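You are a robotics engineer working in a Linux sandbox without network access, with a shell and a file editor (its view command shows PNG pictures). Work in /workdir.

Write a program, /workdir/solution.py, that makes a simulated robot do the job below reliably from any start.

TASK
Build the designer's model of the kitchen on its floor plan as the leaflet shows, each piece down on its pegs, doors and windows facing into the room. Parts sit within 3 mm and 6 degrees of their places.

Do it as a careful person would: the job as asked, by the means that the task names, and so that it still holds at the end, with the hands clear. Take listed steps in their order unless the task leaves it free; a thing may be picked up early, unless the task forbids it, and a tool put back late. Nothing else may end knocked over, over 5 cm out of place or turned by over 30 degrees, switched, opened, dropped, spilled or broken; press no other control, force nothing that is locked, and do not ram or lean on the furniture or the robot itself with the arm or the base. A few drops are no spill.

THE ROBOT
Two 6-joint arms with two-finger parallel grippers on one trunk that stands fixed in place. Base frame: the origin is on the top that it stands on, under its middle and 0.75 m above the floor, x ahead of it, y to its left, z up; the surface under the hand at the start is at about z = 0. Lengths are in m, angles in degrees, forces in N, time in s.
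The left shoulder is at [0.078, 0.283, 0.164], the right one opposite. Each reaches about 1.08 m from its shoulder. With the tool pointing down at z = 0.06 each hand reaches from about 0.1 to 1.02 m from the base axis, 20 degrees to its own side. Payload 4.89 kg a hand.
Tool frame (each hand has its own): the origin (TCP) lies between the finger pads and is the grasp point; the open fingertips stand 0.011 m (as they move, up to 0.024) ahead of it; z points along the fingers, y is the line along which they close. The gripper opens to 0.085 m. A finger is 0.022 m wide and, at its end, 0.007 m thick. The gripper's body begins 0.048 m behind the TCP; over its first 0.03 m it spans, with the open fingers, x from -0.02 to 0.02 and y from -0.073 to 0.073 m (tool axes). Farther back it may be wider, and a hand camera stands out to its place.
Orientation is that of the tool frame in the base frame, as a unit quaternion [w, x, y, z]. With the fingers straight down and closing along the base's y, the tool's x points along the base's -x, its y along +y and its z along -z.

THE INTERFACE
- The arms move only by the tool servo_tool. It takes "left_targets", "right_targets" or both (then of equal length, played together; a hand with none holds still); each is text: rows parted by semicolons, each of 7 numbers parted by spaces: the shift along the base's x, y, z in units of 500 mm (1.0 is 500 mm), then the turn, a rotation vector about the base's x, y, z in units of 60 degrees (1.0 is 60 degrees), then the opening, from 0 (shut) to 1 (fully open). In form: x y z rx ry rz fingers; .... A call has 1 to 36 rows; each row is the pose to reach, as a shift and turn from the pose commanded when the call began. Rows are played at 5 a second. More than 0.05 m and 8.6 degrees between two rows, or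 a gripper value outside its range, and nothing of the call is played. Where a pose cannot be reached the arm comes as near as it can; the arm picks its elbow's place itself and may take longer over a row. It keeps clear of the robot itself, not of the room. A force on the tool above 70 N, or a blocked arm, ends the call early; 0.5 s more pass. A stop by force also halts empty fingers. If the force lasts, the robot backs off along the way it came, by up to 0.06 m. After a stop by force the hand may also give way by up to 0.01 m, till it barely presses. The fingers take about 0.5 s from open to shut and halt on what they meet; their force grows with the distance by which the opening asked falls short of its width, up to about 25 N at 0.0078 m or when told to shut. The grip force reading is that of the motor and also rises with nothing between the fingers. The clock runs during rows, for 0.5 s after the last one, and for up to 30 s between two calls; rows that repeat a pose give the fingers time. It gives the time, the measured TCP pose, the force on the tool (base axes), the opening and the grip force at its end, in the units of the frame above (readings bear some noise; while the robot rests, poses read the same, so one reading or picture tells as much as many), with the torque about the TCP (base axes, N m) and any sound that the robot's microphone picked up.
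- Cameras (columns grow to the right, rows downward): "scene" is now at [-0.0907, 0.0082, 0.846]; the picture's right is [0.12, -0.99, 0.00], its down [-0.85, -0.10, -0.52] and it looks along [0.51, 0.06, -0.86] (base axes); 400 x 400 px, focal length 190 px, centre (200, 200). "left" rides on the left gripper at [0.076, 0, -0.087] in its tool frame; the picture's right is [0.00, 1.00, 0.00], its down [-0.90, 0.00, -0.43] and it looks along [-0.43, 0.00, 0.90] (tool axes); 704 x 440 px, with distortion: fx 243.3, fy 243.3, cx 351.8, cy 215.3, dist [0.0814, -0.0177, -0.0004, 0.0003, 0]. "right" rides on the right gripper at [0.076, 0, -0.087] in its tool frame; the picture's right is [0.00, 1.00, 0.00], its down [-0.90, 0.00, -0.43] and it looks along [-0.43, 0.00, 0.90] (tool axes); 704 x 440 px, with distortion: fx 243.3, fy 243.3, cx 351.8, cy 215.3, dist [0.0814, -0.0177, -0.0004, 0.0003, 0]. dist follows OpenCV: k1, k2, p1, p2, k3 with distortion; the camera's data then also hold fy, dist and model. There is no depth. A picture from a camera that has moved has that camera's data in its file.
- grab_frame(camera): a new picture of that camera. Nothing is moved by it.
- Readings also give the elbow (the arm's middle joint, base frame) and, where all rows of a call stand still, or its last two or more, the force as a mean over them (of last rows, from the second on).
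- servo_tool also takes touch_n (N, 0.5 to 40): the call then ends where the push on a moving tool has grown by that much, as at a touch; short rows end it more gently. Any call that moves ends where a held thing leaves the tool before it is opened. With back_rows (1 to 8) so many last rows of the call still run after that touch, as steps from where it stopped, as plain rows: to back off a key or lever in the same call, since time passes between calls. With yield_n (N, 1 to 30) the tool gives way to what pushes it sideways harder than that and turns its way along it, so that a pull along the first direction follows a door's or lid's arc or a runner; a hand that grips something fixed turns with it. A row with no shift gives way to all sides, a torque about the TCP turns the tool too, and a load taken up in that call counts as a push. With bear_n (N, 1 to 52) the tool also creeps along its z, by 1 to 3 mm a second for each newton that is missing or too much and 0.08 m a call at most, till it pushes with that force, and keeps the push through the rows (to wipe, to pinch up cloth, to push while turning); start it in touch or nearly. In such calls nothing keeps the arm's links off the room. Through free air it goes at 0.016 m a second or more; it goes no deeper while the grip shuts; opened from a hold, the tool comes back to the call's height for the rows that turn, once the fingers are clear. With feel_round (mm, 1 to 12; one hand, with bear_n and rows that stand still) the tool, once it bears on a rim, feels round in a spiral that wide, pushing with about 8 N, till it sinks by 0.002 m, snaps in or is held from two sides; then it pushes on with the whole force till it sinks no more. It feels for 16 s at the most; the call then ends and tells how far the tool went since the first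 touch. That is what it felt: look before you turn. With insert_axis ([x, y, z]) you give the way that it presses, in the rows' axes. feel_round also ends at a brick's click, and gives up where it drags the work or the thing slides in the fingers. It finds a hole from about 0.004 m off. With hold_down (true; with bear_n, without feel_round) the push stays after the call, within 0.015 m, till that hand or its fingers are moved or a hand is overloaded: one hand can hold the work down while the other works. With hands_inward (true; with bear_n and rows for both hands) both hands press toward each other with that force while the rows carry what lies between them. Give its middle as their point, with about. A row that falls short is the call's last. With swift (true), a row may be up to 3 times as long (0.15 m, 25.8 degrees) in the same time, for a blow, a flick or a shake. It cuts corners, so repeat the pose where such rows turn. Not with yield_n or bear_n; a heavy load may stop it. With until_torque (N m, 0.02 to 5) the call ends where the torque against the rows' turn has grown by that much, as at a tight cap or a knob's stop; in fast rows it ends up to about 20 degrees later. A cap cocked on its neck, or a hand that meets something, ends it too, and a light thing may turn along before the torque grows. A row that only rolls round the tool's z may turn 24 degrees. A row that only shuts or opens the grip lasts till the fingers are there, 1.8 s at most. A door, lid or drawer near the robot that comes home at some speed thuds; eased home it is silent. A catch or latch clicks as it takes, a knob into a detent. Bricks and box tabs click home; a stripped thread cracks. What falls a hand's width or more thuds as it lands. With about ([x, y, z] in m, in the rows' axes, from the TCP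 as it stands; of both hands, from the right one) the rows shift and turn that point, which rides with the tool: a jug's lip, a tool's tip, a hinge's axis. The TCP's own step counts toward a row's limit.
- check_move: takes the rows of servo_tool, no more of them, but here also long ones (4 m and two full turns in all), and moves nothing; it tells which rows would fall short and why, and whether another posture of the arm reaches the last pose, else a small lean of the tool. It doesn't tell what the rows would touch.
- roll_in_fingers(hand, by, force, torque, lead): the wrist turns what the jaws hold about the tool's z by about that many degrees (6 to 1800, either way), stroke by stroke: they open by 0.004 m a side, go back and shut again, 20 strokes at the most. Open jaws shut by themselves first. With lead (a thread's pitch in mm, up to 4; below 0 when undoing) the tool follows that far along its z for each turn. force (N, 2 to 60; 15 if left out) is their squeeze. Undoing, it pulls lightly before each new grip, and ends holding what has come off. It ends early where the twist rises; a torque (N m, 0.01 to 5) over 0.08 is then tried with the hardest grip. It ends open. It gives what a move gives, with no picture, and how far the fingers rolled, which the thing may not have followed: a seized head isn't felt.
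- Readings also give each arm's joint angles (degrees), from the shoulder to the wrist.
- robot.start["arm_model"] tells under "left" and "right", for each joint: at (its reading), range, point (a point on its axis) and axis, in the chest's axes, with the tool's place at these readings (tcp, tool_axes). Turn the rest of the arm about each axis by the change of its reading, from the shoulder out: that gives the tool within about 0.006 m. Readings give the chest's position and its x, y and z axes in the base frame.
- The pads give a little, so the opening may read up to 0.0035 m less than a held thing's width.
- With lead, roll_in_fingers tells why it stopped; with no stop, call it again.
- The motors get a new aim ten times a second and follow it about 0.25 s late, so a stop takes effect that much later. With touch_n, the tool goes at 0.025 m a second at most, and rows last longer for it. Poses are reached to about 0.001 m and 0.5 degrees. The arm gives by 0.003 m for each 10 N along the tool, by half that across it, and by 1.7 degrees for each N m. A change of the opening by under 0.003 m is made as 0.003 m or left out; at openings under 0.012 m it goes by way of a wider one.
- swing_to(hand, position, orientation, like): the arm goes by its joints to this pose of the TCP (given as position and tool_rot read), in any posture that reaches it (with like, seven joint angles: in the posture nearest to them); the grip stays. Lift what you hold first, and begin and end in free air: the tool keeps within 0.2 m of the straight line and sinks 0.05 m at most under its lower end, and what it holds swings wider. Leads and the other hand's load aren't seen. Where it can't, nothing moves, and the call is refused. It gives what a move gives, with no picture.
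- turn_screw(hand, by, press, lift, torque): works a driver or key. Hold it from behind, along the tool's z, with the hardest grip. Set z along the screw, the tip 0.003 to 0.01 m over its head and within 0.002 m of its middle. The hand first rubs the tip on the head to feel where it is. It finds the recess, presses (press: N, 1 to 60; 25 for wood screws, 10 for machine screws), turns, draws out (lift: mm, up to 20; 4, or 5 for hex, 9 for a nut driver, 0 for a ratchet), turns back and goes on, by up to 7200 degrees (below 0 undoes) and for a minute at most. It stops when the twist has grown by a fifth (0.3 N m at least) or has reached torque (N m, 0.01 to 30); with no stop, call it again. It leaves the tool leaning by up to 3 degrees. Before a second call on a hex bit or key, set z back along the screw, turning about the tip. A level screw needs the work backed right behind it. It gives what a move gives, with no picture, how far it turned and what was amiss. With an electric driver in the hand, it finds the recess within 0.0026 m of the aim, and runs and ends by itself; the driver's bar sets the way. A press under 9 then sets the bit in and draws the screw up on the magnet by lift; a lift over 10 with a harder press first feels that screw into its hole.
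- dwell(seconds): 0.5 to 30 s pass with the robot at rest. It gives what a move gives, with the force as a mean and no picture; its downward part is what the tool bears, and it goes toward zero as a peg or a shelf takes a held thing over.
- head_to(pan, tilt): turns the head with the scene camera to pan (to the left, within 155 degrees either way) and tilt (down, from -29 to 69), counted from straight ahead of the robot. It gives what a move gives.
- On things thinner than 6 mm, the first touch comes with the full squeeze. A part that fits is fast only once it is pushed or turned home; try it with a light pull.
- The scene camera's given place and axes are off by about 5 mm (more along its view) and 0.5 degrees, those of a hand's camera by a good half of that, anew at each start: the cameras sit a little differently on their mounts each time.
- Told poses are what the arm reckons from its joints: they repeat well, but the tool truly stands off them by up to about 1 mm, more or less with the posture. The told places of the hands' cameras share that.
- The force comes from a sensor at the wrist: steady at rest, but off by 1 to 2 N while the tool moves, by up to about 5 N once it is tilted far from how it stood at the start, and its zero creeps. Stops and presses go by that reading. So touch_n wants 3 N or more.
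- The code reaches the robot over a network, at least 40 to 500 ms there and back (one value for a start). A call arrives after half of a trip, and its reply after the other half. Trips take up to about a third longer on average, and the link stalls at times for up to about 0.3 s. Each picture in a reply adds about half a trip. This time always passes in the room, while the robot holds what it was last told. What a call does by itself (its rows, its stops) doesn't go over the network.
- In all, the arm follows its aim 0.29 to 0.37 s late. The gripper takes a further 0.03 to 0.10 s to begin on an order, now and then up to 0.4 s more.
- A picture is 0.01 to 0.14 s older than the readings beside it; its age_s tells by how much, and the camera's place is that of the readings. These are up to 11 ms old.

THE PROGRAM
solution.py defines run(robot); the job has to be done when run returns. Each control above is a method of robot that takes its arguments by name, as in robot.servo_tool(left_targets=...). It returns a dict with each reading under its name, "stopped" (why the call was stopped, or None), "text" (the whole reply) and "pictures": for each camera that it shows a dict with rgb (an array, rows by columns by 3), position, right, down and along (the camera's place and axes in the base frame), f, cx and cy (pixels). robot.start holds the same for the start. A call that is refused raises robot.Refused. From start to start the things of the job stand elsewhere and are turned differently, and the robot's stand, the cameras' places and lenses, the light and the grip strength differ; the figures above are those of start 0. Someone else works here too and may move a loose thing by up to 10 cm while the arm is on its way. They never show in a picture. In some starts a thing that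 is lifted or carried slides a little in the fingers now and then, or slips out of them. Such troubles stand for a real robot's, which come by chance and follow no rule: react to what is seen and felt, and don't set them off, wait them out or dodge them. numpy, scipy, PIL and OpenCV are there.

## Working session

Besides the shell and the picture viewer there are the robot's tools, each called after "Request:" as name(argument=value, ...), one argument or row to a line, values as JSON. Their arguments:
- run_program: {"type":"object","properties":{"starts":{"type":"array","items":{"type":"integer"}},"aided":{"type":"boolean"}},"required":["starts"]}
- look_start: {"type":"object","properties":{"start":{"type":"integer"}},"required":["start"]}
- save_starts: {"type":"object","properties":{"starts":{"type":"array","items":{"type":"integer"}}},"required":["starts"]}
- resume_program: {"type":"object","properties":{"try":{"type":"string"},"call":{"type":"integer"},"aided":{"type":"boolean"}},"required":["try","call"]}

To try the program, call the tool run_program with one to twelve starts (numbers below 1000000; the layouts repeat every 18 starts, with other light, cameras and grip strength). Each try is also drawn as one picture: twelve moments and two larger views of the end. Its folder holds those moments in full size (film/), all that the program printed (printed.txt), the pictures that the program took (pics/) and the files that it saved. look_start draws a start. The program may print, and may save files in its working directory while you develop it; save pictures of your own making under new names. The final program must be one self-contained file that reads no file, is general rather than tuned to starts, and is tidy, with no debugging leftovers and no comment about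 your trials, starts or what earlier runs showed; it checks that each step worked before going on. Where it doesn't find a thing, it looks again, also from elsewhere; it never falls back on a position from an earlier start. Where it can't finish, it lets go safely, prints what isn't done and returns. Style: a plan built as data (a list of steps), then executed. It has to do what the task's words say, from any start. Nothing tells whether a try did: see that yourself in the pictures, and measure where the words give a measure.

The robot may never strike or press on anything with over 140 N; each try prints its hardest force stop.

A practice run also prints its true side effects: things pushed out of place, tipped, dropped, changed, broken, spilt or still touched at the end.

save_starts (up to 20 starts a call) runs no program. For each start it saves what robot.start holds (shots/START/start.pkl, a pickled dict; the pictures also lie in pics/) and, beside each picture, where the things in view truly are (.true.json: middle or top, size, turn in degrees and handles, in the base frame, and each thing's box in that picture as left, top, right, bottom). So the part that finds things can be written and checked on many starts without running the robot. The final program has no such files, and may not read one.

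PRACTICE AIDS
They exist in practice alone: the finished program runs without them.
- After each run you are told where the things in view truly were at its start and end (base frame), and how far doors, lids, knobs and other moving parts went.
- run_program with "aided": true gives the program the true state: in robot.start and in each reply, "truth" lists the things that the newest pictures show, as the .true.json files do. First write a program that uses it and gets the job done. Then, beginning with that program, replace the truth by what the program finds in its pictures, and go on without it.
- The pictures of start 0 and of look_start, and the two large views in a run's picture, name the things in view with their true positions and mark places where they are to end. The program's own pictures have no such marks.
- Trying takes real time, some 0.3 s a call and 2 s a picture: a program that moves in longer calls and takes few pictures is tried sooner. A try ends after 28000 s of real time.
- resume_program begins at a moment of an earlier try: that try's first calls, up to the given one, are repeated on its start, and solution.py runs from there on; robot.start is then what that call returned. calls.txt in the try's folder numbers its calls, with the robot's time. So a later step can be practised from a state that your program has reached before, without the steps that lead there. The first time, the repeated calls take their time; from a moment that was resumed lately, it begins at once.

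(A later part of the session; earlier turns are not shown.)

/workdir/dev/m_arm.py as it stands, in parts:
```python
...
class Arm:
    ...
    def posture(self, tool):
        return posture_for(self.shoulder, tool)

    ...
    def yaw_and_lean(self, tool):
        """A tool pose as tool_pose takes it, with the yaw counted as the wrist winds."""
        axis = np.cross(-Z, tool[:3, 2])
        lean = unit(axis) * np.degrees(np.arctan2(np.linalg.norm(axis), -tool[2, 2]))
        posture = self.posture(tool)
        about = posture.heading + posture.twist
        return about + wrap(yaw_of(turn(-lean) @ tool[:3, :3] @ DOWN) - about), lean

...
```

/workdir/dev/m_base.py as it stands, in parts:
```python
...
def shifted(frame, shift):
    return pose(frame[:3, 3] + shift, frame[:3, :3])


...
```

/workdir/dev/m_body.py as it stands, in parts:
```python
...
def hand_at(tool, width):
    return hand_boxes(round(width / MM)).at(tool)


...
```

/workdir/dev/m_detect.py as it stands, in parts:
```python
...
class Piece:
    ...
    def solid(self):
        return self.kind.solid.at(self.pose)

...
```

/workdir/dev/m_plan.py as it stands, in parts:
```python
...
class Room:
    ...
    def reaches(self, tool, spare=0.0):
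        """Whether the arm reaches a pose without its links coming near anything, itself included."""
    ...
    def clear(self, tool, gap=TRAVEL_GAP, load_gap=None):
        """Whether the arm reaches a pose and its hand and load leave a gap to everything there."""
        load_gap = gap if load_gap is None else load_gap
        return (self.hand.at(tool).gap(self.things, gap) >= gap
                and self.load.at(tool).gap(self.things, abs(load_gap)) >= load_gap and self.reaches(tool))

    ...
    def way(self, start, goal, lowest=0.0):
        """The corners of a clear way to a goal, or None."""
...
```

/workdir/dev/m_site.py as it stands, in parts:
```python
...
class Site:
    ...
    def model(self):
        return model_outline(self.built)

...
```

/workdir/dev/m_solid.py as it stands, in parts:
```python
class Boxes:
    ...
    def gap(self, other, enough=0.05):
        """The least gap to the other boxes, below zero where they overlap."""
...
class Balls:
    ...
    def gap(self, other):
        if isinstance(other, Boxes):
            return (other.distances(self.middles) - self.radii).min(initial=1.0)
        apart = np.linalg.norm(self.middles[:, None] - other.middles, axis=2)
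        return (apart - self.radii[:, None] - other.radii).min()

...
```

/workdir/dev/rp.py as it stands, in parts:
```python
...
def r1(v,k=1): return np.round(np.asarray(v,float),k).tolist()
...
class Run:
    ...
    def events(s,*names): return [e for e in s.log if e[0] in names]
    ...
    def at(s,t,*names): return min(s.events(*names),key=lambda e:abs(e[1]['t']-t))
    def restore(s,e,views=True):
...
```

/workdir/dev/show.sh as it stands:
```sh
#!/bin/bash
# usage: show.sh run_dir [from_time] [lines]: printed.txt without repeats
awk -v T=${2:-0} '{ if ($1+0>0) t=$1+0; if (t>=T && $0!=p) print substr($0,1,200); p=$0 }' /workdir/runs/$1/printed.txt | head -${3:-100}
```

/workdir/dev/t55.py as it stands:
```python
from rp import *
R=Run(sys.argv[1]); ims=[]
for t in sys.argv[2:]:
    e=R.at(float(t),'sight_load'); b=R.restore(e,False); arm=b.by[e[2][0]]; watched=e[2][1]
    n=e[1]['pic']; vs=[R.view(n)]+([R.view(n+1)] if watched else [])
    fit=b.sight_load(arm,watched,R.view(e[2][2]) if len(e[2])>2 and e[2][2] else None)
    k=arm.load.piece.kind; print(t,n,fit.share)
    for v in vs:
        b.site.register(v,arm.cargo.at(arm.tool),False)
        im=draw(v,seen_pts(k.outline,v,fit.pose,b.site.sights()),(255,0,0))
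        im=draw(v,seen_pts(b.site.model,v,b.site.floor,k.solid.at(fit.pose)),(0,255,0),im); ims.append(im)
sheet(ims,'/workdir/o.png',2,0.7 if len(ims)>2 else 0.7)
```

View /workdir/o.png

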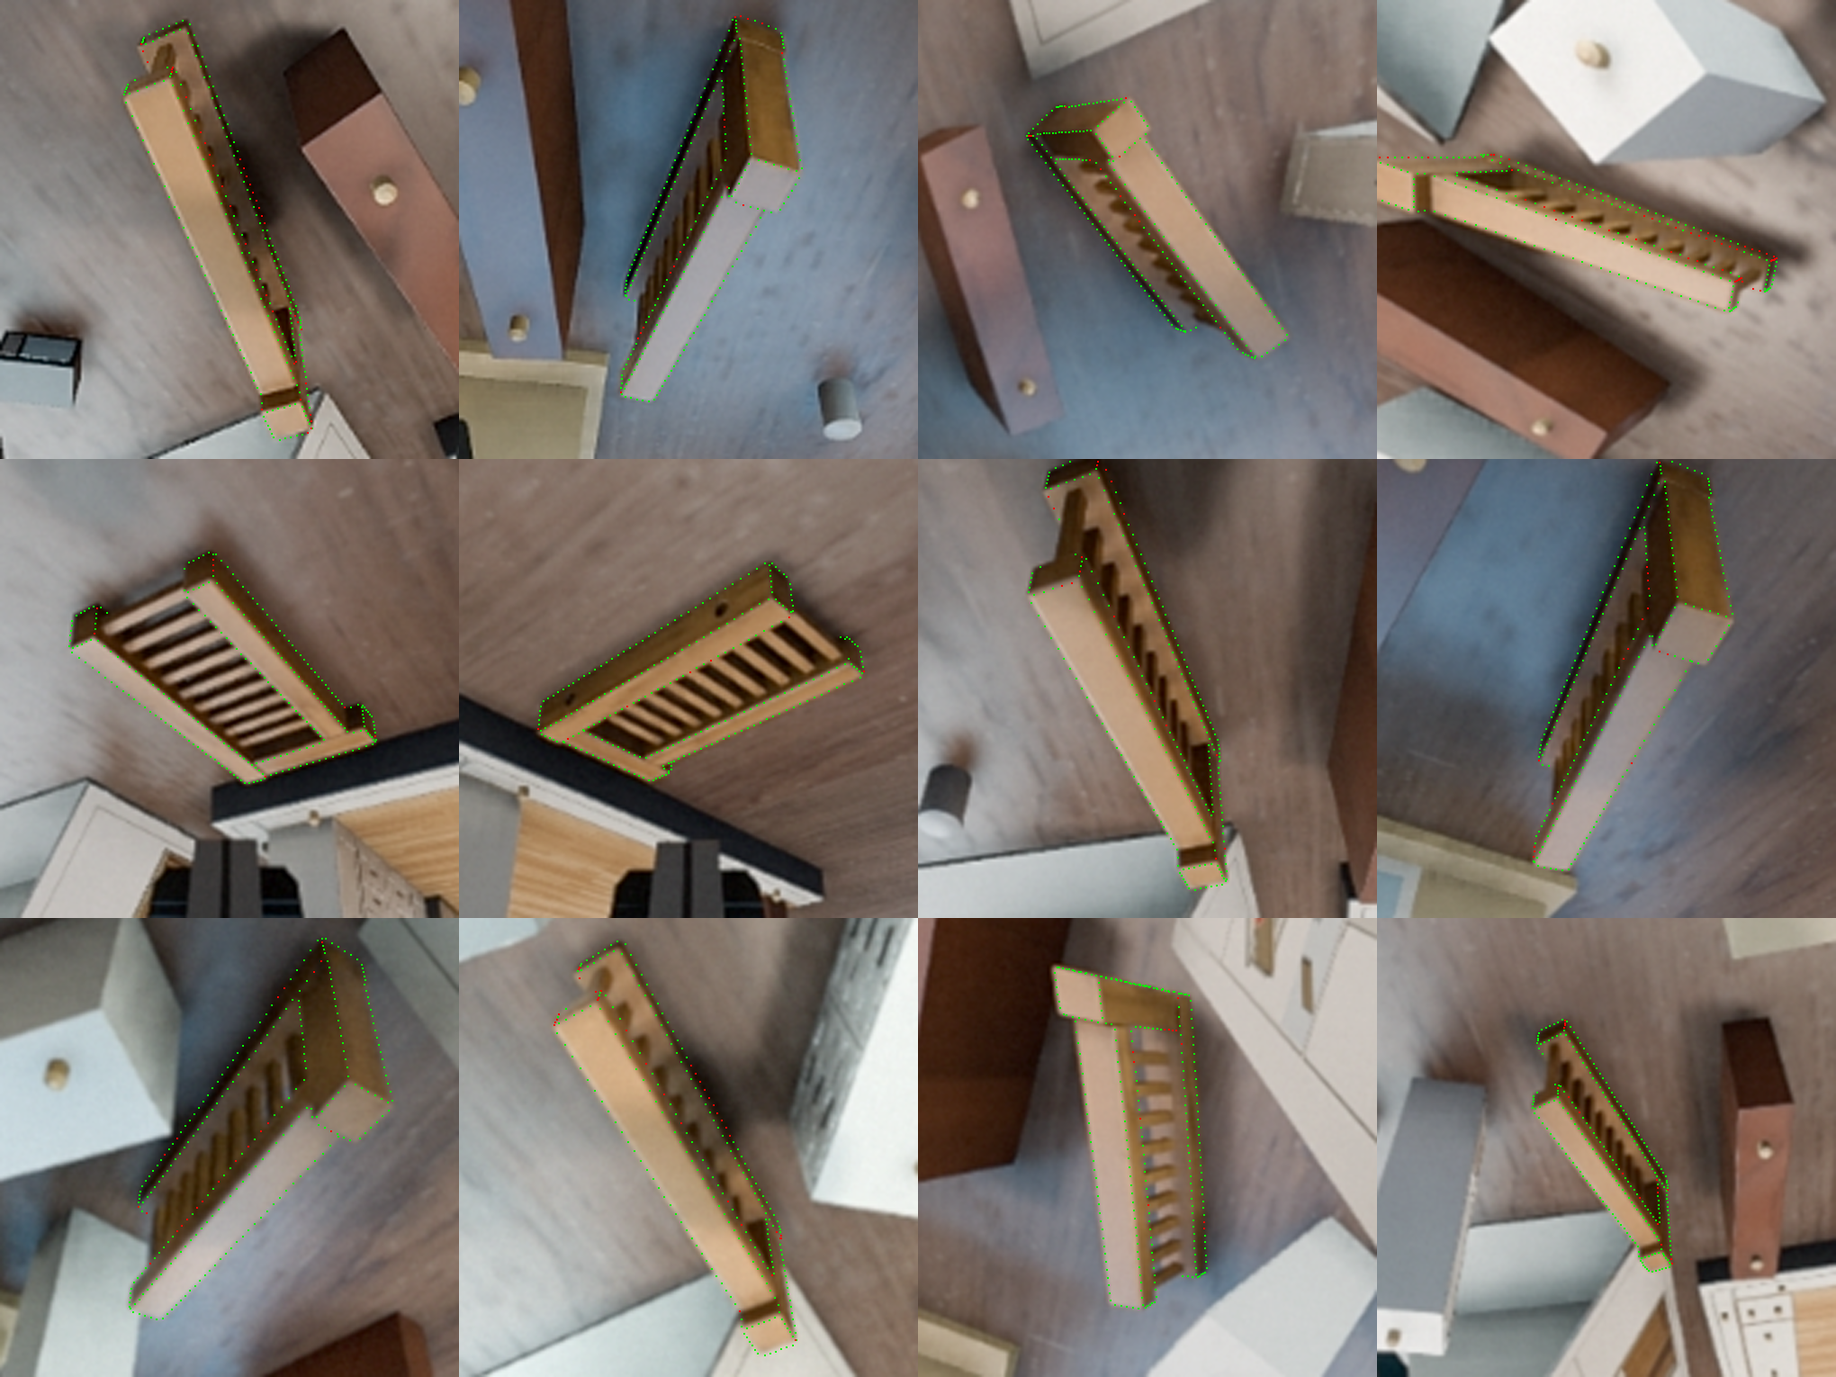

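```bash
cd /workdir; cat > dev/t65.py <<'EOF'
from rp import *
R=Run(sys.argv[1]); t0,t1=map(float,sys.argv[2:4])
for e in R.log:
    if e[0]!='pic' and t0<e[1]['t']<t1:
        a=e[1]['arms']; r=a['right']['reading']; l=a['left']['reading']
        print(e[0],round(e[1]['t']),e[1]['pic'],e[2][:1],'R',r1(r['right_position'],3),r1(r['right_joint angles'],0),'L',r1(l['left_position'],2),r1(l['left_joint angles'],0))
EOF
python dev/t65.py 017_start1 290 317 | head -12;  dev/show.sh 017_start12 490 45 | cut -c1-170; dev/show.sh 017_start2 0 14 | cut -c1-200
```

```text
stands 295 37 ['drawer chest'] R [0.457, -0.041, 0.117] [30.0, 14.0, 0.0, 109.0, 124.0, 90.0, 121.0] L [0.44, 0.42, 0.32] [-21.0, -19.0, 0.0, 109.0, 90.0, 90.0, -21.0]
mend 295 37 [] R [0.457, -0.041, 0.117] [30.0, 14.0, 0.0, 109.0, 124.0, 90.0, 121.0] L [0.44, 0.42, 0.32] [-21.0, -19.0, 0.0, 109.0, 90.0, 90.0, -21.0]
face 295 37 ['fridge'] R [0.457, -0.041, 0.117] [30.0, 14.0, 0.0, 109.0, 124.0, 90.0, 121.0] L [0.44, 0.42, 0.32] [-21.0, -19.0, 0.0, 109.0, 90.0, 90.0, -21.0]
mend 299 37 [] R [0.457, -0.041, 0.117] [30.0, 14.0, 0.0, 109.0, 124.0, 90.0, 121.0] L [0.44, 0.42, 0.32] [-21.0, -19.0, 0.0, 109.0, 90.0, 90.0, -21.0]
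face 299 37 ['fridge'] R [0.457, -0.041, 0.117] [30.0, 14.0, 0.0, 109.0, 124.0, 90.0, 121.0] L [0.44, 0.42, 0.32] [-21.0, -19.0, 0.0, 109.0, 90.0, 90.0, -21.0]
mend 301 37 [] R [0.457, -0.041, 0.117] [30.0, 14.0, 0.0, 109.0, 124.0, 90.0, 121.0] L [0.44, 0.42, 0.32] [-20.0, -19.0, 0.0, 109.0, 91.0, 90.0, -21.0]
face 301 37 ['fridge'] R [0.457, -0.041, 0.117] [30.0, 14.0, 0.0, 109.0, 124.0, 90.0, 121.0] L [0.44, 0.42, 0.32] [-20.0, -19.0, 0.0, 109.0, 91.0, 90.0, -21.0]
mend 303 37 [] R [0.457, -0.041, 0.117] [30.0, 14.0, 0.0, 109.0, 124.0, 90.0, 121.0] L [0.44, 0.42, 0.32] [-20.0, -19.0, 0.0, 109.0, 91.0, 90.0, -21.0]
face 303 37 ['fridge'] R [0.457, -0.041, 0.117] [30.0, 14.0, 0.0, 109.0, 124.0, 90.0, 121.0] L [0.44, 0.42, 0.32] [-20.0, -19.0, 0.0, 109.0, 91.0, 90.0, -21.0]
mend 306 37 [] R [0.457, -0.041, 0.117] [30.0, 14.0, 0.0, 109.0, 124.0, 90.0, 121.0] L [0.44, 0.42, 0.32] [-21.0, -19.0, 0.0, 110.0, 91.0, 90.0, -21.0]
face 306 37 ['fridge'] R [0.457, -0.041, 0.117] [30.0, 14.0, 0.0, 109.0, 124.0, 90.0, 121.0] L [0.44, 0.42, 0.32] [-21.0, -19.0, 0.0, 110.0, 91.0, 90.0, -21.0]
mend 308 37 [] R [0.457, -0.041, 0.117] [30.0, 14.0, 0.0, 109.0, 124.0, 90.0, 121.0] L [0.44, 0.42, 0.32] [-21.0, -19.0, 0.0, 110.0, 91.0, 90.0, -21.0]
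  492   stands china cupboard True 0.92/0.91/83 [-0.6,1.1,0.4][-0.3,0.0,0.0] looks 0 true [0.6,0.8,0.5] 0
  499 face pantry True [0.0,-0.57] looks 1
  499 PICK pantry right [0.51,-0.32,0.06] w33 o49 contact [-0.0,0.0,110.0] lean 0 merit 1.00
  507   over 0.81 true-est [0.3,0.9,0.5] 0
  514   lifted w32.8 F [0.8,0.0,-0.8] 0.95/0.95/88 slid [-0.4,-0.0,2.0][-0.1,-0.2,-0.0] true [-0.1,0.9,0.2] -0
  532   sight+ 0.90 0.95/0.96/96 at [8.9,-1.4,17.0][-0.2,0.3,0.2] slid [0.9,-0.7,0.8][-0.0,0.4,-0.0] sd0.6 true [-0.3,0.6,-0.4] 0
  535   sight 0.89 1.00/1.00/32 at [-0.3,0.4,7.5][0.3,0.4,-0.4] slid [0.9,-0.8,0.9][-0.0,0.5,-0.0] sd2.2 true [-0.4,0.1,-0.1] -0
  541   push True [0.0,-0.5,-0.1] 0.1 [-1.3,-1.1,4.2] 2.1
  541   sight 0.90 1.00/1.00/31 at [2.3,-0.2,0.7][0.0,-1.2,0.1] slid [0.4,-0.7,1.2][-0.1,-0.6,-0.0] sd2.3 true [-0.2,0.4,0.5] 0
  545   stands pantry True 0.97/0.98/70 [0.4,-0.5,1.7][-0.5,-0.0,-0.1] looks 0 true [0.6,-0.7,0.5] 0
  545 PICK crown molding right [0.2,-0.28,0.01] w33 o49 contact [-1.0,0.0,9.0] lean 22 merit 0.47
  555   over 0.74 true-est [0.5,1.1,-0.0] 1
  561   lifted w32.8 F [0.5,0.3,0.7] 0.91/0.93/55 slid [1.0,-0.7,2.2][0.0,1.3,-0.2] true [0.4,-0.2,-0.3] -0
  573   sight+ 0.86 0.39/0.32/110 SLID 0.54/0.53/102 at [4.7,-0.0,17.5][-0.1,-1.5,-0.0] slid [4.8,0.1,1.1][0.0,-1.8,-0.3] sd0.4 true [-0.1,-0.0,-0.5] 0
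  577   sight 0.87 0.65/0.50/51 SLID 1.00/1.00/47 at [-1.6,0.0,13.7][-0.1,-2.8,-0.1] slid [2.8,-0.1,5.9][-0.0,-4.8,-0.4] sd0.4 true [0.1,-0.1,-0.4] 0
At the crown molding: the right arm fell short.
At the crown molding: there is no place to put the crown molding.
  585 FAILED the crown molding isn't in its place
At the knee wall: there is no place to put the crown molding.
  585 FAILED the knee wall isn't in its place
At the island base: there is no place to put the crown molding.
  585 FAILED the island base isn't in its place
At the sink unit: there is no place to put the crown molding.
  585 FAILED the sink unit isn't in its place
At the pedal bin: there is no place to put the crown molding.
  585 FAILED the pedal bin isn't in its place
At the arch: there is no place to put the crown molding.
  585 FAILED the arch isn't in its place
At the hutch wall: there is no place to put the crown molding.
  585 FAILED the hutch wall isn't in its place
At the patio door wall: there is no place to put the crown molding.
  585 FAILED the patio door wall isn't in its place
At the window wall: there is no place to put the crown molding.
  585 FAILED the window wall isn't in its place
  611   stands fridge cupboard True 0.89/0.88/284 [0.1,-0.1,0.4][-0.0,-0.3,0.2] looks 0 true [-0.9,0.2,0.0] 1
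  611   stands china cupboard True 0.87/0.89/130 [0.7,0.0,2.1][0.0,-1.3,-0.0] looks 0 true [0.8,0.4,0.5] 1
At the drawer chest: there is no place to put the crown molding.
At the fridge: there is no place to put the crown molding.
At the beadboard niche: there is no place to put the crown molding.
At the fridge cupboard: there is no place to put the crown molding.
At the pantry: there is no place to put the crown molding.
At the china cupboard: there is no place to put the crown molding.
At the pantry: there is no place to put the crown molding.
  632 STOPPED stopped in row 14 (right hand): the force on the tool changed by as much as was asked; the commanded pose now lies on th
Not in place: crown molding, knee wall, island base, sink unit, balustrade, island top, sink counter, pedal bin, microwave, arch, hutch wall, patio door wall, window wall
   24 calibrate 0.97 [-0.2,3.3,-0.2] [-0.52,-0.06,0.32]
   74 calibrate 0.98 [0.4,0.2,0.7] [-0.12,0.07,0.14]
  104 survey [0.35,0.058] -94.1 missing ['pantry'] [('sink ', 71)]
  151 examine sink unit True 0.71 -> 0.94 [0.63,0.45,0.02] true-est [0.2,0.7,0.5] 180
  151 detect [-0.2,0.8,-0.66,0.66] missing [] [('sink ', 94, '[0.629,0.446,0.021]', '[0.0,0.0,1.0]'), ('pantr', 95, '[0.251,0.152,0.034]', '[-1.0,-0.0,-0.0]'), ('pantr', 66, '[0.424,-0.053,0.036]', '[
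  201 face pantry True [1.31,0.42,-1.22,-1.49] looks 3
  201 PICK pantry left [0.25,0.15,0.03] w33 o49 contact [7.0,0.0,60.0] lean 45 merit 0.12
At the drawer chest: row 4 steps farther than a row can; nothing moved.
  206 face pantry True [1.31,0.42,-1.22,-1.49] looks 0
  206 PICK pantry left [0.25,0.15,0.03] w33 o49 contact [7.0,0.0,60.0] lean 45 merit 0.12
At the drawer chest: row 4 steps farther than a row can; nothing moved.
  206 face pantry True [1.31,0.42,-1.22,-1.49] looks 0
  206 PICK pantry left [0.25,0.15,0.03] w33 o49 contact [7.0,0.0,60.0] lean 45 merit 0.12
At the drawer chest: row 4 steps farther than a row can; nothing moved.
```

```bash
cd /workdir; python dev/t65.py 017_start12 560 586 | head -6; cat > dev/t66.py <<'EOF'
from rp import *
R=Run('017_start12')
e=R.at(585,'mend'); e=[x for x in R.events('mend') if x[1]['t']>578][0]; b=R.restore(e,False); a=b.by['right']
print(e[1]['t'],a.reading['stopped'],a.force,a.reading['right_torque'],a.yaw_and_lean(a.tool))
P=a.posture(a.tool); print('leaflet gap links',P.wrist.gap(b.site.leaflet),P.fore.gap(b.site.leaflet),'hand',hand_at(a.tool,a.width).gap(b.site.leaflet),hand_at(a.tool,a.width).gap(b.site.model.solid.at(b.site.floor)))
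R=Run('017_start1')
e=R.at(295,'face'); b=R.restore(e,False); a=b.by['right']
room=b.room(a)
for park in a.parks: print(r1(park[:3,3],2),room.reaches(park),b.way(a,park) is not None, room.posture if 0 else '')
for park in b.by['left'].parks: print('left park',r1(park[:3,3],2),b.way(b.by['left'],park) is not None)
P=a.posture(a.aim); print(P.wrist.gap(b.site.leaflet),room.clear(a.aim),room.reaches(a.aim),a.yaw_and_lean(a.aim),P.twist)
for dz in np.arange(0,0.3,0.03):
    t=shifted(a.aim,dz*Z); print(round(dz,2),room.clear(t),room.reaches(t),room.hand.at(t).gap(room.things))
EOF
python dev/t66.py;  python dev/t55.py 017_start12 573 577
```

```text
lifted 561 90 ['right'] R [0.202, -0.281, 0.041] [2.0, -20.0, 0.0, 152.0, 109.0, 90.0, -0.0] L [0.44, 0.42, 0.32] [-21.0, -19.0, 0.0, 109.0, 91.0, 90.0, -21.0]
sight_load 573 92 ['right'] R [0.443, -0.037, 0.19] [21.0, 3.0, 0.0, 116.0, 126.0, 69.0, 111.0] L [0.44, 0.42, 0.32] [-21.0, -19.0, 0.0, 109.0, 91.0, 90.0, -21.0]
sight_load 577 93 ['right'] R [0.443, -0.032, 0.182] [21.0, 4.0, 0.0, 117.0, 129.0, 67.0, 110.0] L [0.44, 0.42, 0.32] [-21.0, -19.0, 0.0, 109.0, 91.0, 90.0, -21.0]
mend 582 94 [] R [0.443, -0.036, 0.178] [19.0, 3.0, 0.0, 119.0, 131.0, 64.0, 109.0] L [0.44, 0.42, 0.32] [-21.0, -19.0, 0.0, 109.0, 91.0, 90.0, -21.0]
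mend 585 94 [] R [0.443, -0.035, 0.19] [19.0, 2.0, 0.0, 118.0, 129.0, 64.0, 109.0] L [0.44, 0.42, 0.32] [-21.0, -19.0, 0.0, 109.0, 91.0, 90.0, -21.0]
mend 585 94 [] R [0.443, -0.035, 0.19] [19.0, 2.0, 0.0, 118.0, 129.0, 64.0, 109.0] L [0.44, 0.42, 0.32] [-21.0, -19.0, 0.0, 109.0, 91.0, 90.0, -21.0]
582.0 None [ 2.8  3.2 10.8] [-0.59, 0.38, 0.13] (np.float64(-87.91674664798005), array([27.05697225,  0.7372958 , -0.        ]))
leaflet gap links 0.1792441775790206 0.41813721067193627 hand 0.05 0.008039808484196477
[0.44, -0.42, 0.32] False False 
[0.46, -0.3, 0.38] True True 
[0.34, -0.64, 0.3] True False 
[0.44, -0.2, 0.43] True True 
left park [0.44, 0.42, 0.32] True
left park [0.46, 0.3, 0.38] True
left park [0.34, 0.64, 0.3] True
left park [0.44, 0.2, 0.43] True
0.1486233446428426 True True (np.float64(-91.22867608573362), array([ 0.2768189 , -0.07557255,  0.        ])) -120.70312523583178
0.0 True True 0.016311083122733744
0.03 True True 0.04631106097555632
0.06 True True 0.05
0.09 True True 0.05
0.12 True True 0.05
0.15 True True 0.05
0.18 True True 0.05
0.21 True True 0.05
0.24 True True 0.05
0.27 True True 0.05
573 92 0.5428571428571428
577 93 1.0
```

View /workdir/o.png

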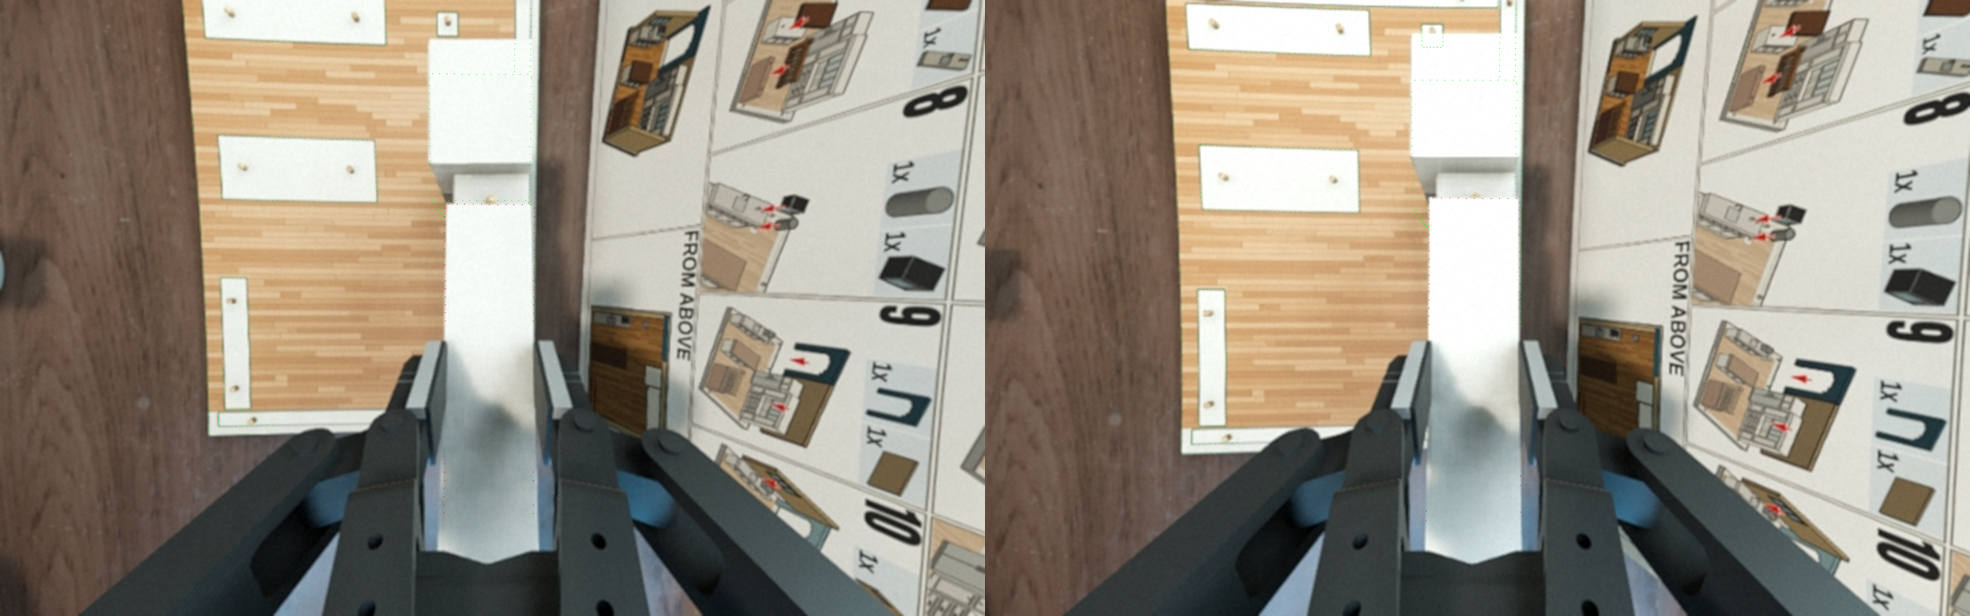

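```bash
cd /workdir; ls dev; wc -l dev/m_*.py; cat dev/build.sh; cat dev/m_base.py dev/m_solid.py dev/m_body.py
```

```text
P0.pkl
build.sh
cal.pkl
cand0.pkl
cand1.pkl
cand10.pkl
cand11.pkl
cand12.pkl
cand13.pkl
cand14.pkl
cand15.pkl
cand16.pkl
cand17.pkl
cand2.pkl
cand3.pkl
cand4.pkl
cand5.pkl
cand6.pkl
cand7.pkl
cand8.pkl
cand9.pkl
det0.pkl
det1.pkl
det10.pkl
det11.pkl
det12.pkl
det13.pkl
det14.pkl
det15.pkl
det16.pkl
det17.pkl
det2.pkl
det3.pkl
det4.pkl
det5.pkl
det6.pkl
det7.pkl
det8.pkl
det9.pkl
dry.py
dryall.sh
dv.py
ed.py
ex1.py
ex2.py
ex3.py
found0.pkl
found1.pkl
found10.pkl
found11.pkl
found12.pkl
found13.pkl
found14.pkl
found15.pkl
found16.pkl
found17.pkl
found2.pkl
found3.pkl
found4.pkl
found5.pkl
found6.pkl
found7.pkl
found8.pkl
found9.pkl
m_arm.py
m_base.py
m_body.py
m_detect.py
m_face.py
m_find.py
m_floor.py
m_grip.py
m_hand.py
m_kit.py
m_move.py
m_plan.py
m_site.py
m_solid.py
m_view.py
m_work.py
mlib.py
mounts.pkl
old
rp.py
show.sh
t1.py
t10.py
t11.py
t12.py
t13.py
t14.py
t15.py
t16.py
t17.py
t18.py
t2.py
t20.py
t21.py
t22.py
t23.py
t24.py
t25.py
t26.py
t27.py
t28.py
t29.py
t3.py
t30.py
t31.py
t32.py
t33.py
t34.py
t35.py
t36.py
t37.py
t38.py
t39.py
t4.py
t40.py
t41.py
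t42.py
t43.py
t44.py
t45.py
t46.py
t47.py
t48.py
t49.py
t5.py
t50.py
t51.py
t52.py
t53.py
t54.py
t55.py
t56.py
t57.py
t58.py
t59.py
t6.py
t60.py
t61.py
t62.py
t63.py
t64.py
t65.py
t66.py
t7.py
t8.py
t9.py
util.py
x_cal.py
x_close.py
x_known.py
x_log.py
x_peg.py
x_peg2.py
x_post.py
x_survey.py
   131 dev/m_arm.py
    65 dev/m_base.py
   110 dev/m_body.py
   146 dev/m_detect.py
   102 dev/m_face.py
   152 dev/m_find.py
    61 dev/m_floor.py
   145 dev/m_grip.py
   223 dev/m_hand.py
   142 dev/m_kit.py
    51 dev/m_move.py
   140 dev/m_plan.py
   186 dev/m_site.py
    93 dev/m_solid.py
   323 dev/m_view.py
   150 dev/m_work.py
  2220 total
#!/bin/bash
# usage: build.sh [extra files]; concatenates the modules into solution.py
cd /workdir/dev
cat $(for m in base solid body view kit floor face detect arm plan grip site move find hand work; do [ -f m_$m.py ] && echo m_$m.py; done) "$@" > ../solution.py
python -c "import ast;ast.parse(open('/workdir/solution.py').read())"
import contextlib
import functools
import heapq
import itertools
from dataclasses import dataclass, field

import cv2
import numpy as np
from scipy import ndimage
from scipy.spatial.transform import Rotation

# ----------------------------------------------------------------------------
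# Geometry.  A pose is a 4 x 4 matrix; lengths are in m and angles in degrees.
# ----------------------------------------------------------------------------

MM = 0.001
X, Y, Z = np.eye(3)


def turn(rotvec):
    return Rotation.from_rotvec(np.radians(rotvec)).as_matrix()


def rotvec_of(matrix):
    return np.degrees(Rotation.from_matrix(matrix[:3, :3]).as_rotvec())


def pose(position=(0, 0, 0), axes=np.eye(3)):
    result = np.eye(4)
    result[:3, :3], result[:3, 3] = axes, position
    return result


def flat_pose(x, y, z, yaw):
    return pose((x, y, z), turn(yaw * Z))


def inv(frame):
    return pose(-frame[:3, :3].T @ frame[:3, 3], frame[:3, :3].T)


def apply(frame, points):
    return np.asarray(points) @ frame[:3, :3].T + frame[:3, 3]


def shifted(frame, shift):
    return pose(frame[:3, 3] + shift, frame[:3, :3])


def yaw_of(frame):
    return np.degrees(np.arctan2(frame[1, 0], frame[0, 0]))


def wrap(angle):
    return (angle + 180) % 360 - 180


def unit(vectors):
    return vectors / np.maximum(np.linalg.norm(vectors, axis=-1, keepdims=True), 1e-12)


def spaced(start, end, step):
    """Points from start to end, at most a step apart."""
    start, end = np.asarray(start, float), np.asarray(end, float)
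    return np.linspace(start, end, int(np.ceil(np.linalg.norm(end - start) / step)) + 1)


class Boxes:
    """A set of turned boxes: their middles, axes and half sizes."""

    def __init__(self, middles=(), axes=(), halves=()):
        self.middles = np.reshape(middles, (-1, 3))
        self.axes = np.reshape(axes, (-1, 3, 3))
        self.halves = np.reshape(halves, (-1, 3))

    @classmethod
    def spanning(cls, *spans):
        """Boxes from (x0, x1, y0, y1, z0, z1), given in mm."""
        ends = np.reshape(spans, (-1, 3, 2)) * MM
        return cls(ends.mean(2), [np.eye(3)] * len(ends), np.ptp(ends, axis=2) / 2)

    def __len__(self):
        return len(self.middles)

    def __add__(self, other):
        return Boxes(*(np.concatenate([getattr(self, name), getattr(other, name)])
                       for name in ("middles", "axes", "halves")))

    def __getitem__(self, index):
        return Boxes(self.middles[index], self.axes[index], self.halves[index])

    def at(self, frame):
        return Boxes(apply(frame, self.middles), frame[:3, :3] @ self.axes, self.halves)

    def grown(self, margin):
        return Boxes(self.middles, self.axes, self.halves + margin)

    def widened(self, margin):
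        """The boxes grown sideways only."""
        return Boxes(self.middles, self.axes, self.halves + margin * np.sqrt(np.maximum(1 - self.axes[:, 2] ** 2, 0)))

    def corners(self):
        signs = np.array(list(itertools.product((-1, 1), repeat=3)))
        return self.middles[:, None] + (signs * self.halves[:, None]) @ self.axes.transpose(0, 2, 1)

    def distances(self, points):
        """Distance of each point from each box, as boxes by points."""
        local = (np.reshape(points, (1, -1, 3)) - self.middles[:, None]) @ self.axes
        return np.linalg.norm(np.maximum(np.abs(local) - self.halves[:, None], 0), axis=2)

    def hide(self, eye, points):
        """Which of the points lie behind or inside a box, as seen from the eye."""
        origin = (eye - self.middles)[:, None] @ self.axes
        ways = (points - eye) @ self.axes + 1e-12
        near = (-np.sign(ways) * self.halves[:, None] - origin) / ways
        far = (np.sign(ways) * self.halves[:, None] - origin) / ways
        enter, leave = near.max(2), far.min(2)
        return ((enter < leave) & (enter < 1) & (leave > 0)).any(0)

    def gap(self, other, enough=0.05):
        """The least gap to the other boxes, below zero where they overlap."""
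        if not len(self) or not len(other):
            return enough
        reach = np.linalg.norm(self.halves, axis=1)
        theirs, mine = np.nonzero(other.distances(self.middles) - reach < enough)
        if not len(mine):
            return enough
        first, second = self.axes[mine].transpose(0, 2, 1), other.axes[theirs].transpose(0, 2, 1)
        crossed = unit(np.cross(first[:, :, None], second[:, None]).reshape(-1, 9, 3))
        ways = np.concatenate([first, second, crossed], axis=1)
        apart = np.abs(ways @ (other.middles[theirs] - self.middles[mine])[:, :, None])
        apart -= np.abs(ways @ self.axes[mine]) @ self.halves[mine][:, :, None]
        apart -= np.abs(ways @ other.axes[theirs]) @ other.halves[theirs][:, :, None]
        apart[np.linalg.norm(ways, axis=2) < 0.5] = -np.inf
        return min(enough, apart.max(axis=1).min())


@dataclass
class Balls:
    """A set of balls, which stands for the round links of an arm."""
    middles: np.ndarray
    radii: np.ndarray

    def __add__(self, other):
        return Balls(np.vstack([self.middles, other.middles]), np.r_[self.radii, other.radii])

    def gap(self, other):
        if isinstance(other, Boxes):
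            return (other.distances(self.middles) - self.radii).min(initial=1.0)
        apart = np.linalg.norm(self.middles[:, None] - other.middles, axis=2)
        return (apart - self.radii[:, None] - other.radii).min()

    def hide(self, eye, points):
        ways, offsets = unit(points - eye), self.middles - eye
        along = ways @ offsets.T
        aside = (offsets ** 2).sum(1) - along ** 2
        before = along < np.linalg.norm(points - eye, axis=1)[:, None]
        return ((aside < self.radii ** 2) & (along > 0) & before).any(1)


# ----------------------------------------------------------------------------
# The robot's shape
# ----------------------------------------------------------------------------

DOWN = np.diag([-1.0, 1.0, -1.0])
FULL_OPENING = 0.085
WRIST_BEHIND_TCP, WRIST_ASIDE, WRIST_LINK = 0.242, 0.134, 0.1
UPPER_ARM, FOREARM = 0.425, 0.392
CAMERA_AT = np.array([0.076, 0, -0.087])
HEAD_POST = Boxes.spanning((-160, 35, -45, 45, 0, 60), (-160, -25, -14, 14, 0, 900))


def tool_pose(position, yaw, lean=(0, 0, 0)):
    """The tool pointing down, turned by yaw and then leaned by a rotation vector."""
    return pose(position, turn(lean) @ turn(yaw * Z) @ DOWN)


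def fingertip_reach(width):
    """How far the fingertips stand ahead of the TCP at an opening."""
    return np.sqrt(0.0571 ** 2 - (0.0376 - (FULL_OPENING - width) / 2) ** 2) - 0.0323


@functools.lru_cache(maxsize=None)
def hand_boxes(width_mm):
    """The gripper in the tool frame: the two pads first, the camera and its stalk last."""
    half, tip = width_mm / 2, fingertip_reach(width_mm * MM) / MM
    knee = (59, -62 - 0.58 * half)
    bars = [((half + 3.5, tip - 34.5), (half + 3.5, tip - 3.5), 7, 22),
            ((half + 10, tip - 40), (half + 10, tip - 9), 6, 15),
            ((half + 8, tip - 43), (half + 24.5, tip - 52), 13, 28),
            ((half + 7.5, tip - 44), (12.7, -79), 12, 39),
            ((half + 24.5, tip - 52), knee, 13, 28),
            (knee, (30, -86), 14, 20)]
    boxes = Boxes()
    for start, end, thickness, breadth in bars:
        for side in (1, -1):
            ends = np.array([(0, side * y, z) for y, z in (start, end)]) * MM
            way = unit(ends[1] - ends[0])
            size = breadth * MM, thickness * MM, np.linalg.norm(ends[1] - ends[0]) + thickness * MM
            boxes += Boxes(ends.mean(0), np.column_stack([X, np.cross(way, X), way]), np.divide(size, 2))
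    return boxes + Boxes.spanning((-15, 15, -22, 22, -104, -49), (-15, 15, -42, 42, -104, -66),
                                  (-38, 38, -38, 38, -160, -102), (-58, -37, -17, 17, -123, -82),
                                  (37, 66, -4, 4, -126, -104), (62, 97, -12, 12, -118, -81))


def hand_at(tool, width):
    return hand_boxes(round(width / MM)).at(tool)


@dataclass
class Posture:
    """How an arm stands for a tool pose: its plane's heading, its wrist's turn and its links."""
    heading: float
    twist: float
    foot: Balls
    upper: Balls
    fore: Balls
    wrist: Balls

    @property
    def moving(self):
        return self.upper + self.fore + self.wrist

    @property
    def links(self):
        return self.foot + self.moving


def tubes(*parts):
    """Balls along tubes, each given by its two ends and its radius."""
    chains = [spaced(start, end, 0.5 * radius) for start, end, radius in parts]
    return Balls(np.vstack(chains), np.repeat([part[2] for part in parts], [len(chain) for chain in chains]))


def posture_for(shoulder, tool):
    """The elbow-up posture that reaches a tool pose, or None."""
    inward = -np.sign(shoulder[1])
    along = tool[:3, 2]
    wrist = tool[:3, 3] - WRIST_BEHIND_TCP * along
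    offset = wrist - shoulder
    radius = np.hypot(*offset[:2])
    if radius < WRIST_ASIDE + 0.01:
        return None
    heading = np.arctan2(offset[1], offset[0]) - inward * np.arcsin(WRIST_ASIDE / radius)
    ahead = np.array([np.cos(heading), np.sin(heading), 0])
    across = np.cross(Z, ahead)
    aside = inward * across
    hinge = unit(np.cross(along, across))
    twist = np.degrees(np.arctan2(np.cross(hinge, tool[:3, 0]) @ along, -hinge @ tool[:3, 0]))
    fore_end = wrist - WRIST_LINK * hinge - WRIST_ASIDE * aside
    chord = fore_end - shoulder
    length = np.linalg.norm(chord)
    if not 0.123 < length < UPPER_ARM + FOREARM - 0.01:
        return None
    part = (length ** 2 + UPPER_ARM ** 2 - FOREARM ** 2) / (2 * length)
    elbow = (shoulder + part * unit(chord)
             + np.sqrt(UPPER_ARM ** 2 - part ** 2) * np.cross(unit(chord), across))
    foot = tubes((shoulder * [1, 1, -0.2], shoulder * [1, 1, -0.15], 0.082),
                 (shoulder * [1, 1, 0.2], shoulder + 0.02 * Z, 0.062))
    upper = tubes((shoulder, shoulder + 0.165 * aside, 0.062),
                  (shoulder + 0.138 * aside, elbow + 0.138 * aside, 0.055),
                  (elbow + 0.165 * aside, elbow + 0.01 * aside, 0.062))
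    fore_part = elbow + 0.64 * (fore_end - elbow)
    outer = tubes((fore_part, fore_end, 0.043),
                  (fore_end - 0.02 * aside, fore_end + WRIST_ASIDE * aside, 0.043),
                  (wrist - (WRIST_LINK + 0.03) * hinge, wrist, 0.043),
                  (wrist - 0.03 * along, wrist + 0.08 * along, 0.043))
    return Posture(np.degrees(heading), twist, foot, upper, tubes((elbow, fore_part, 0.043)), outer)
```

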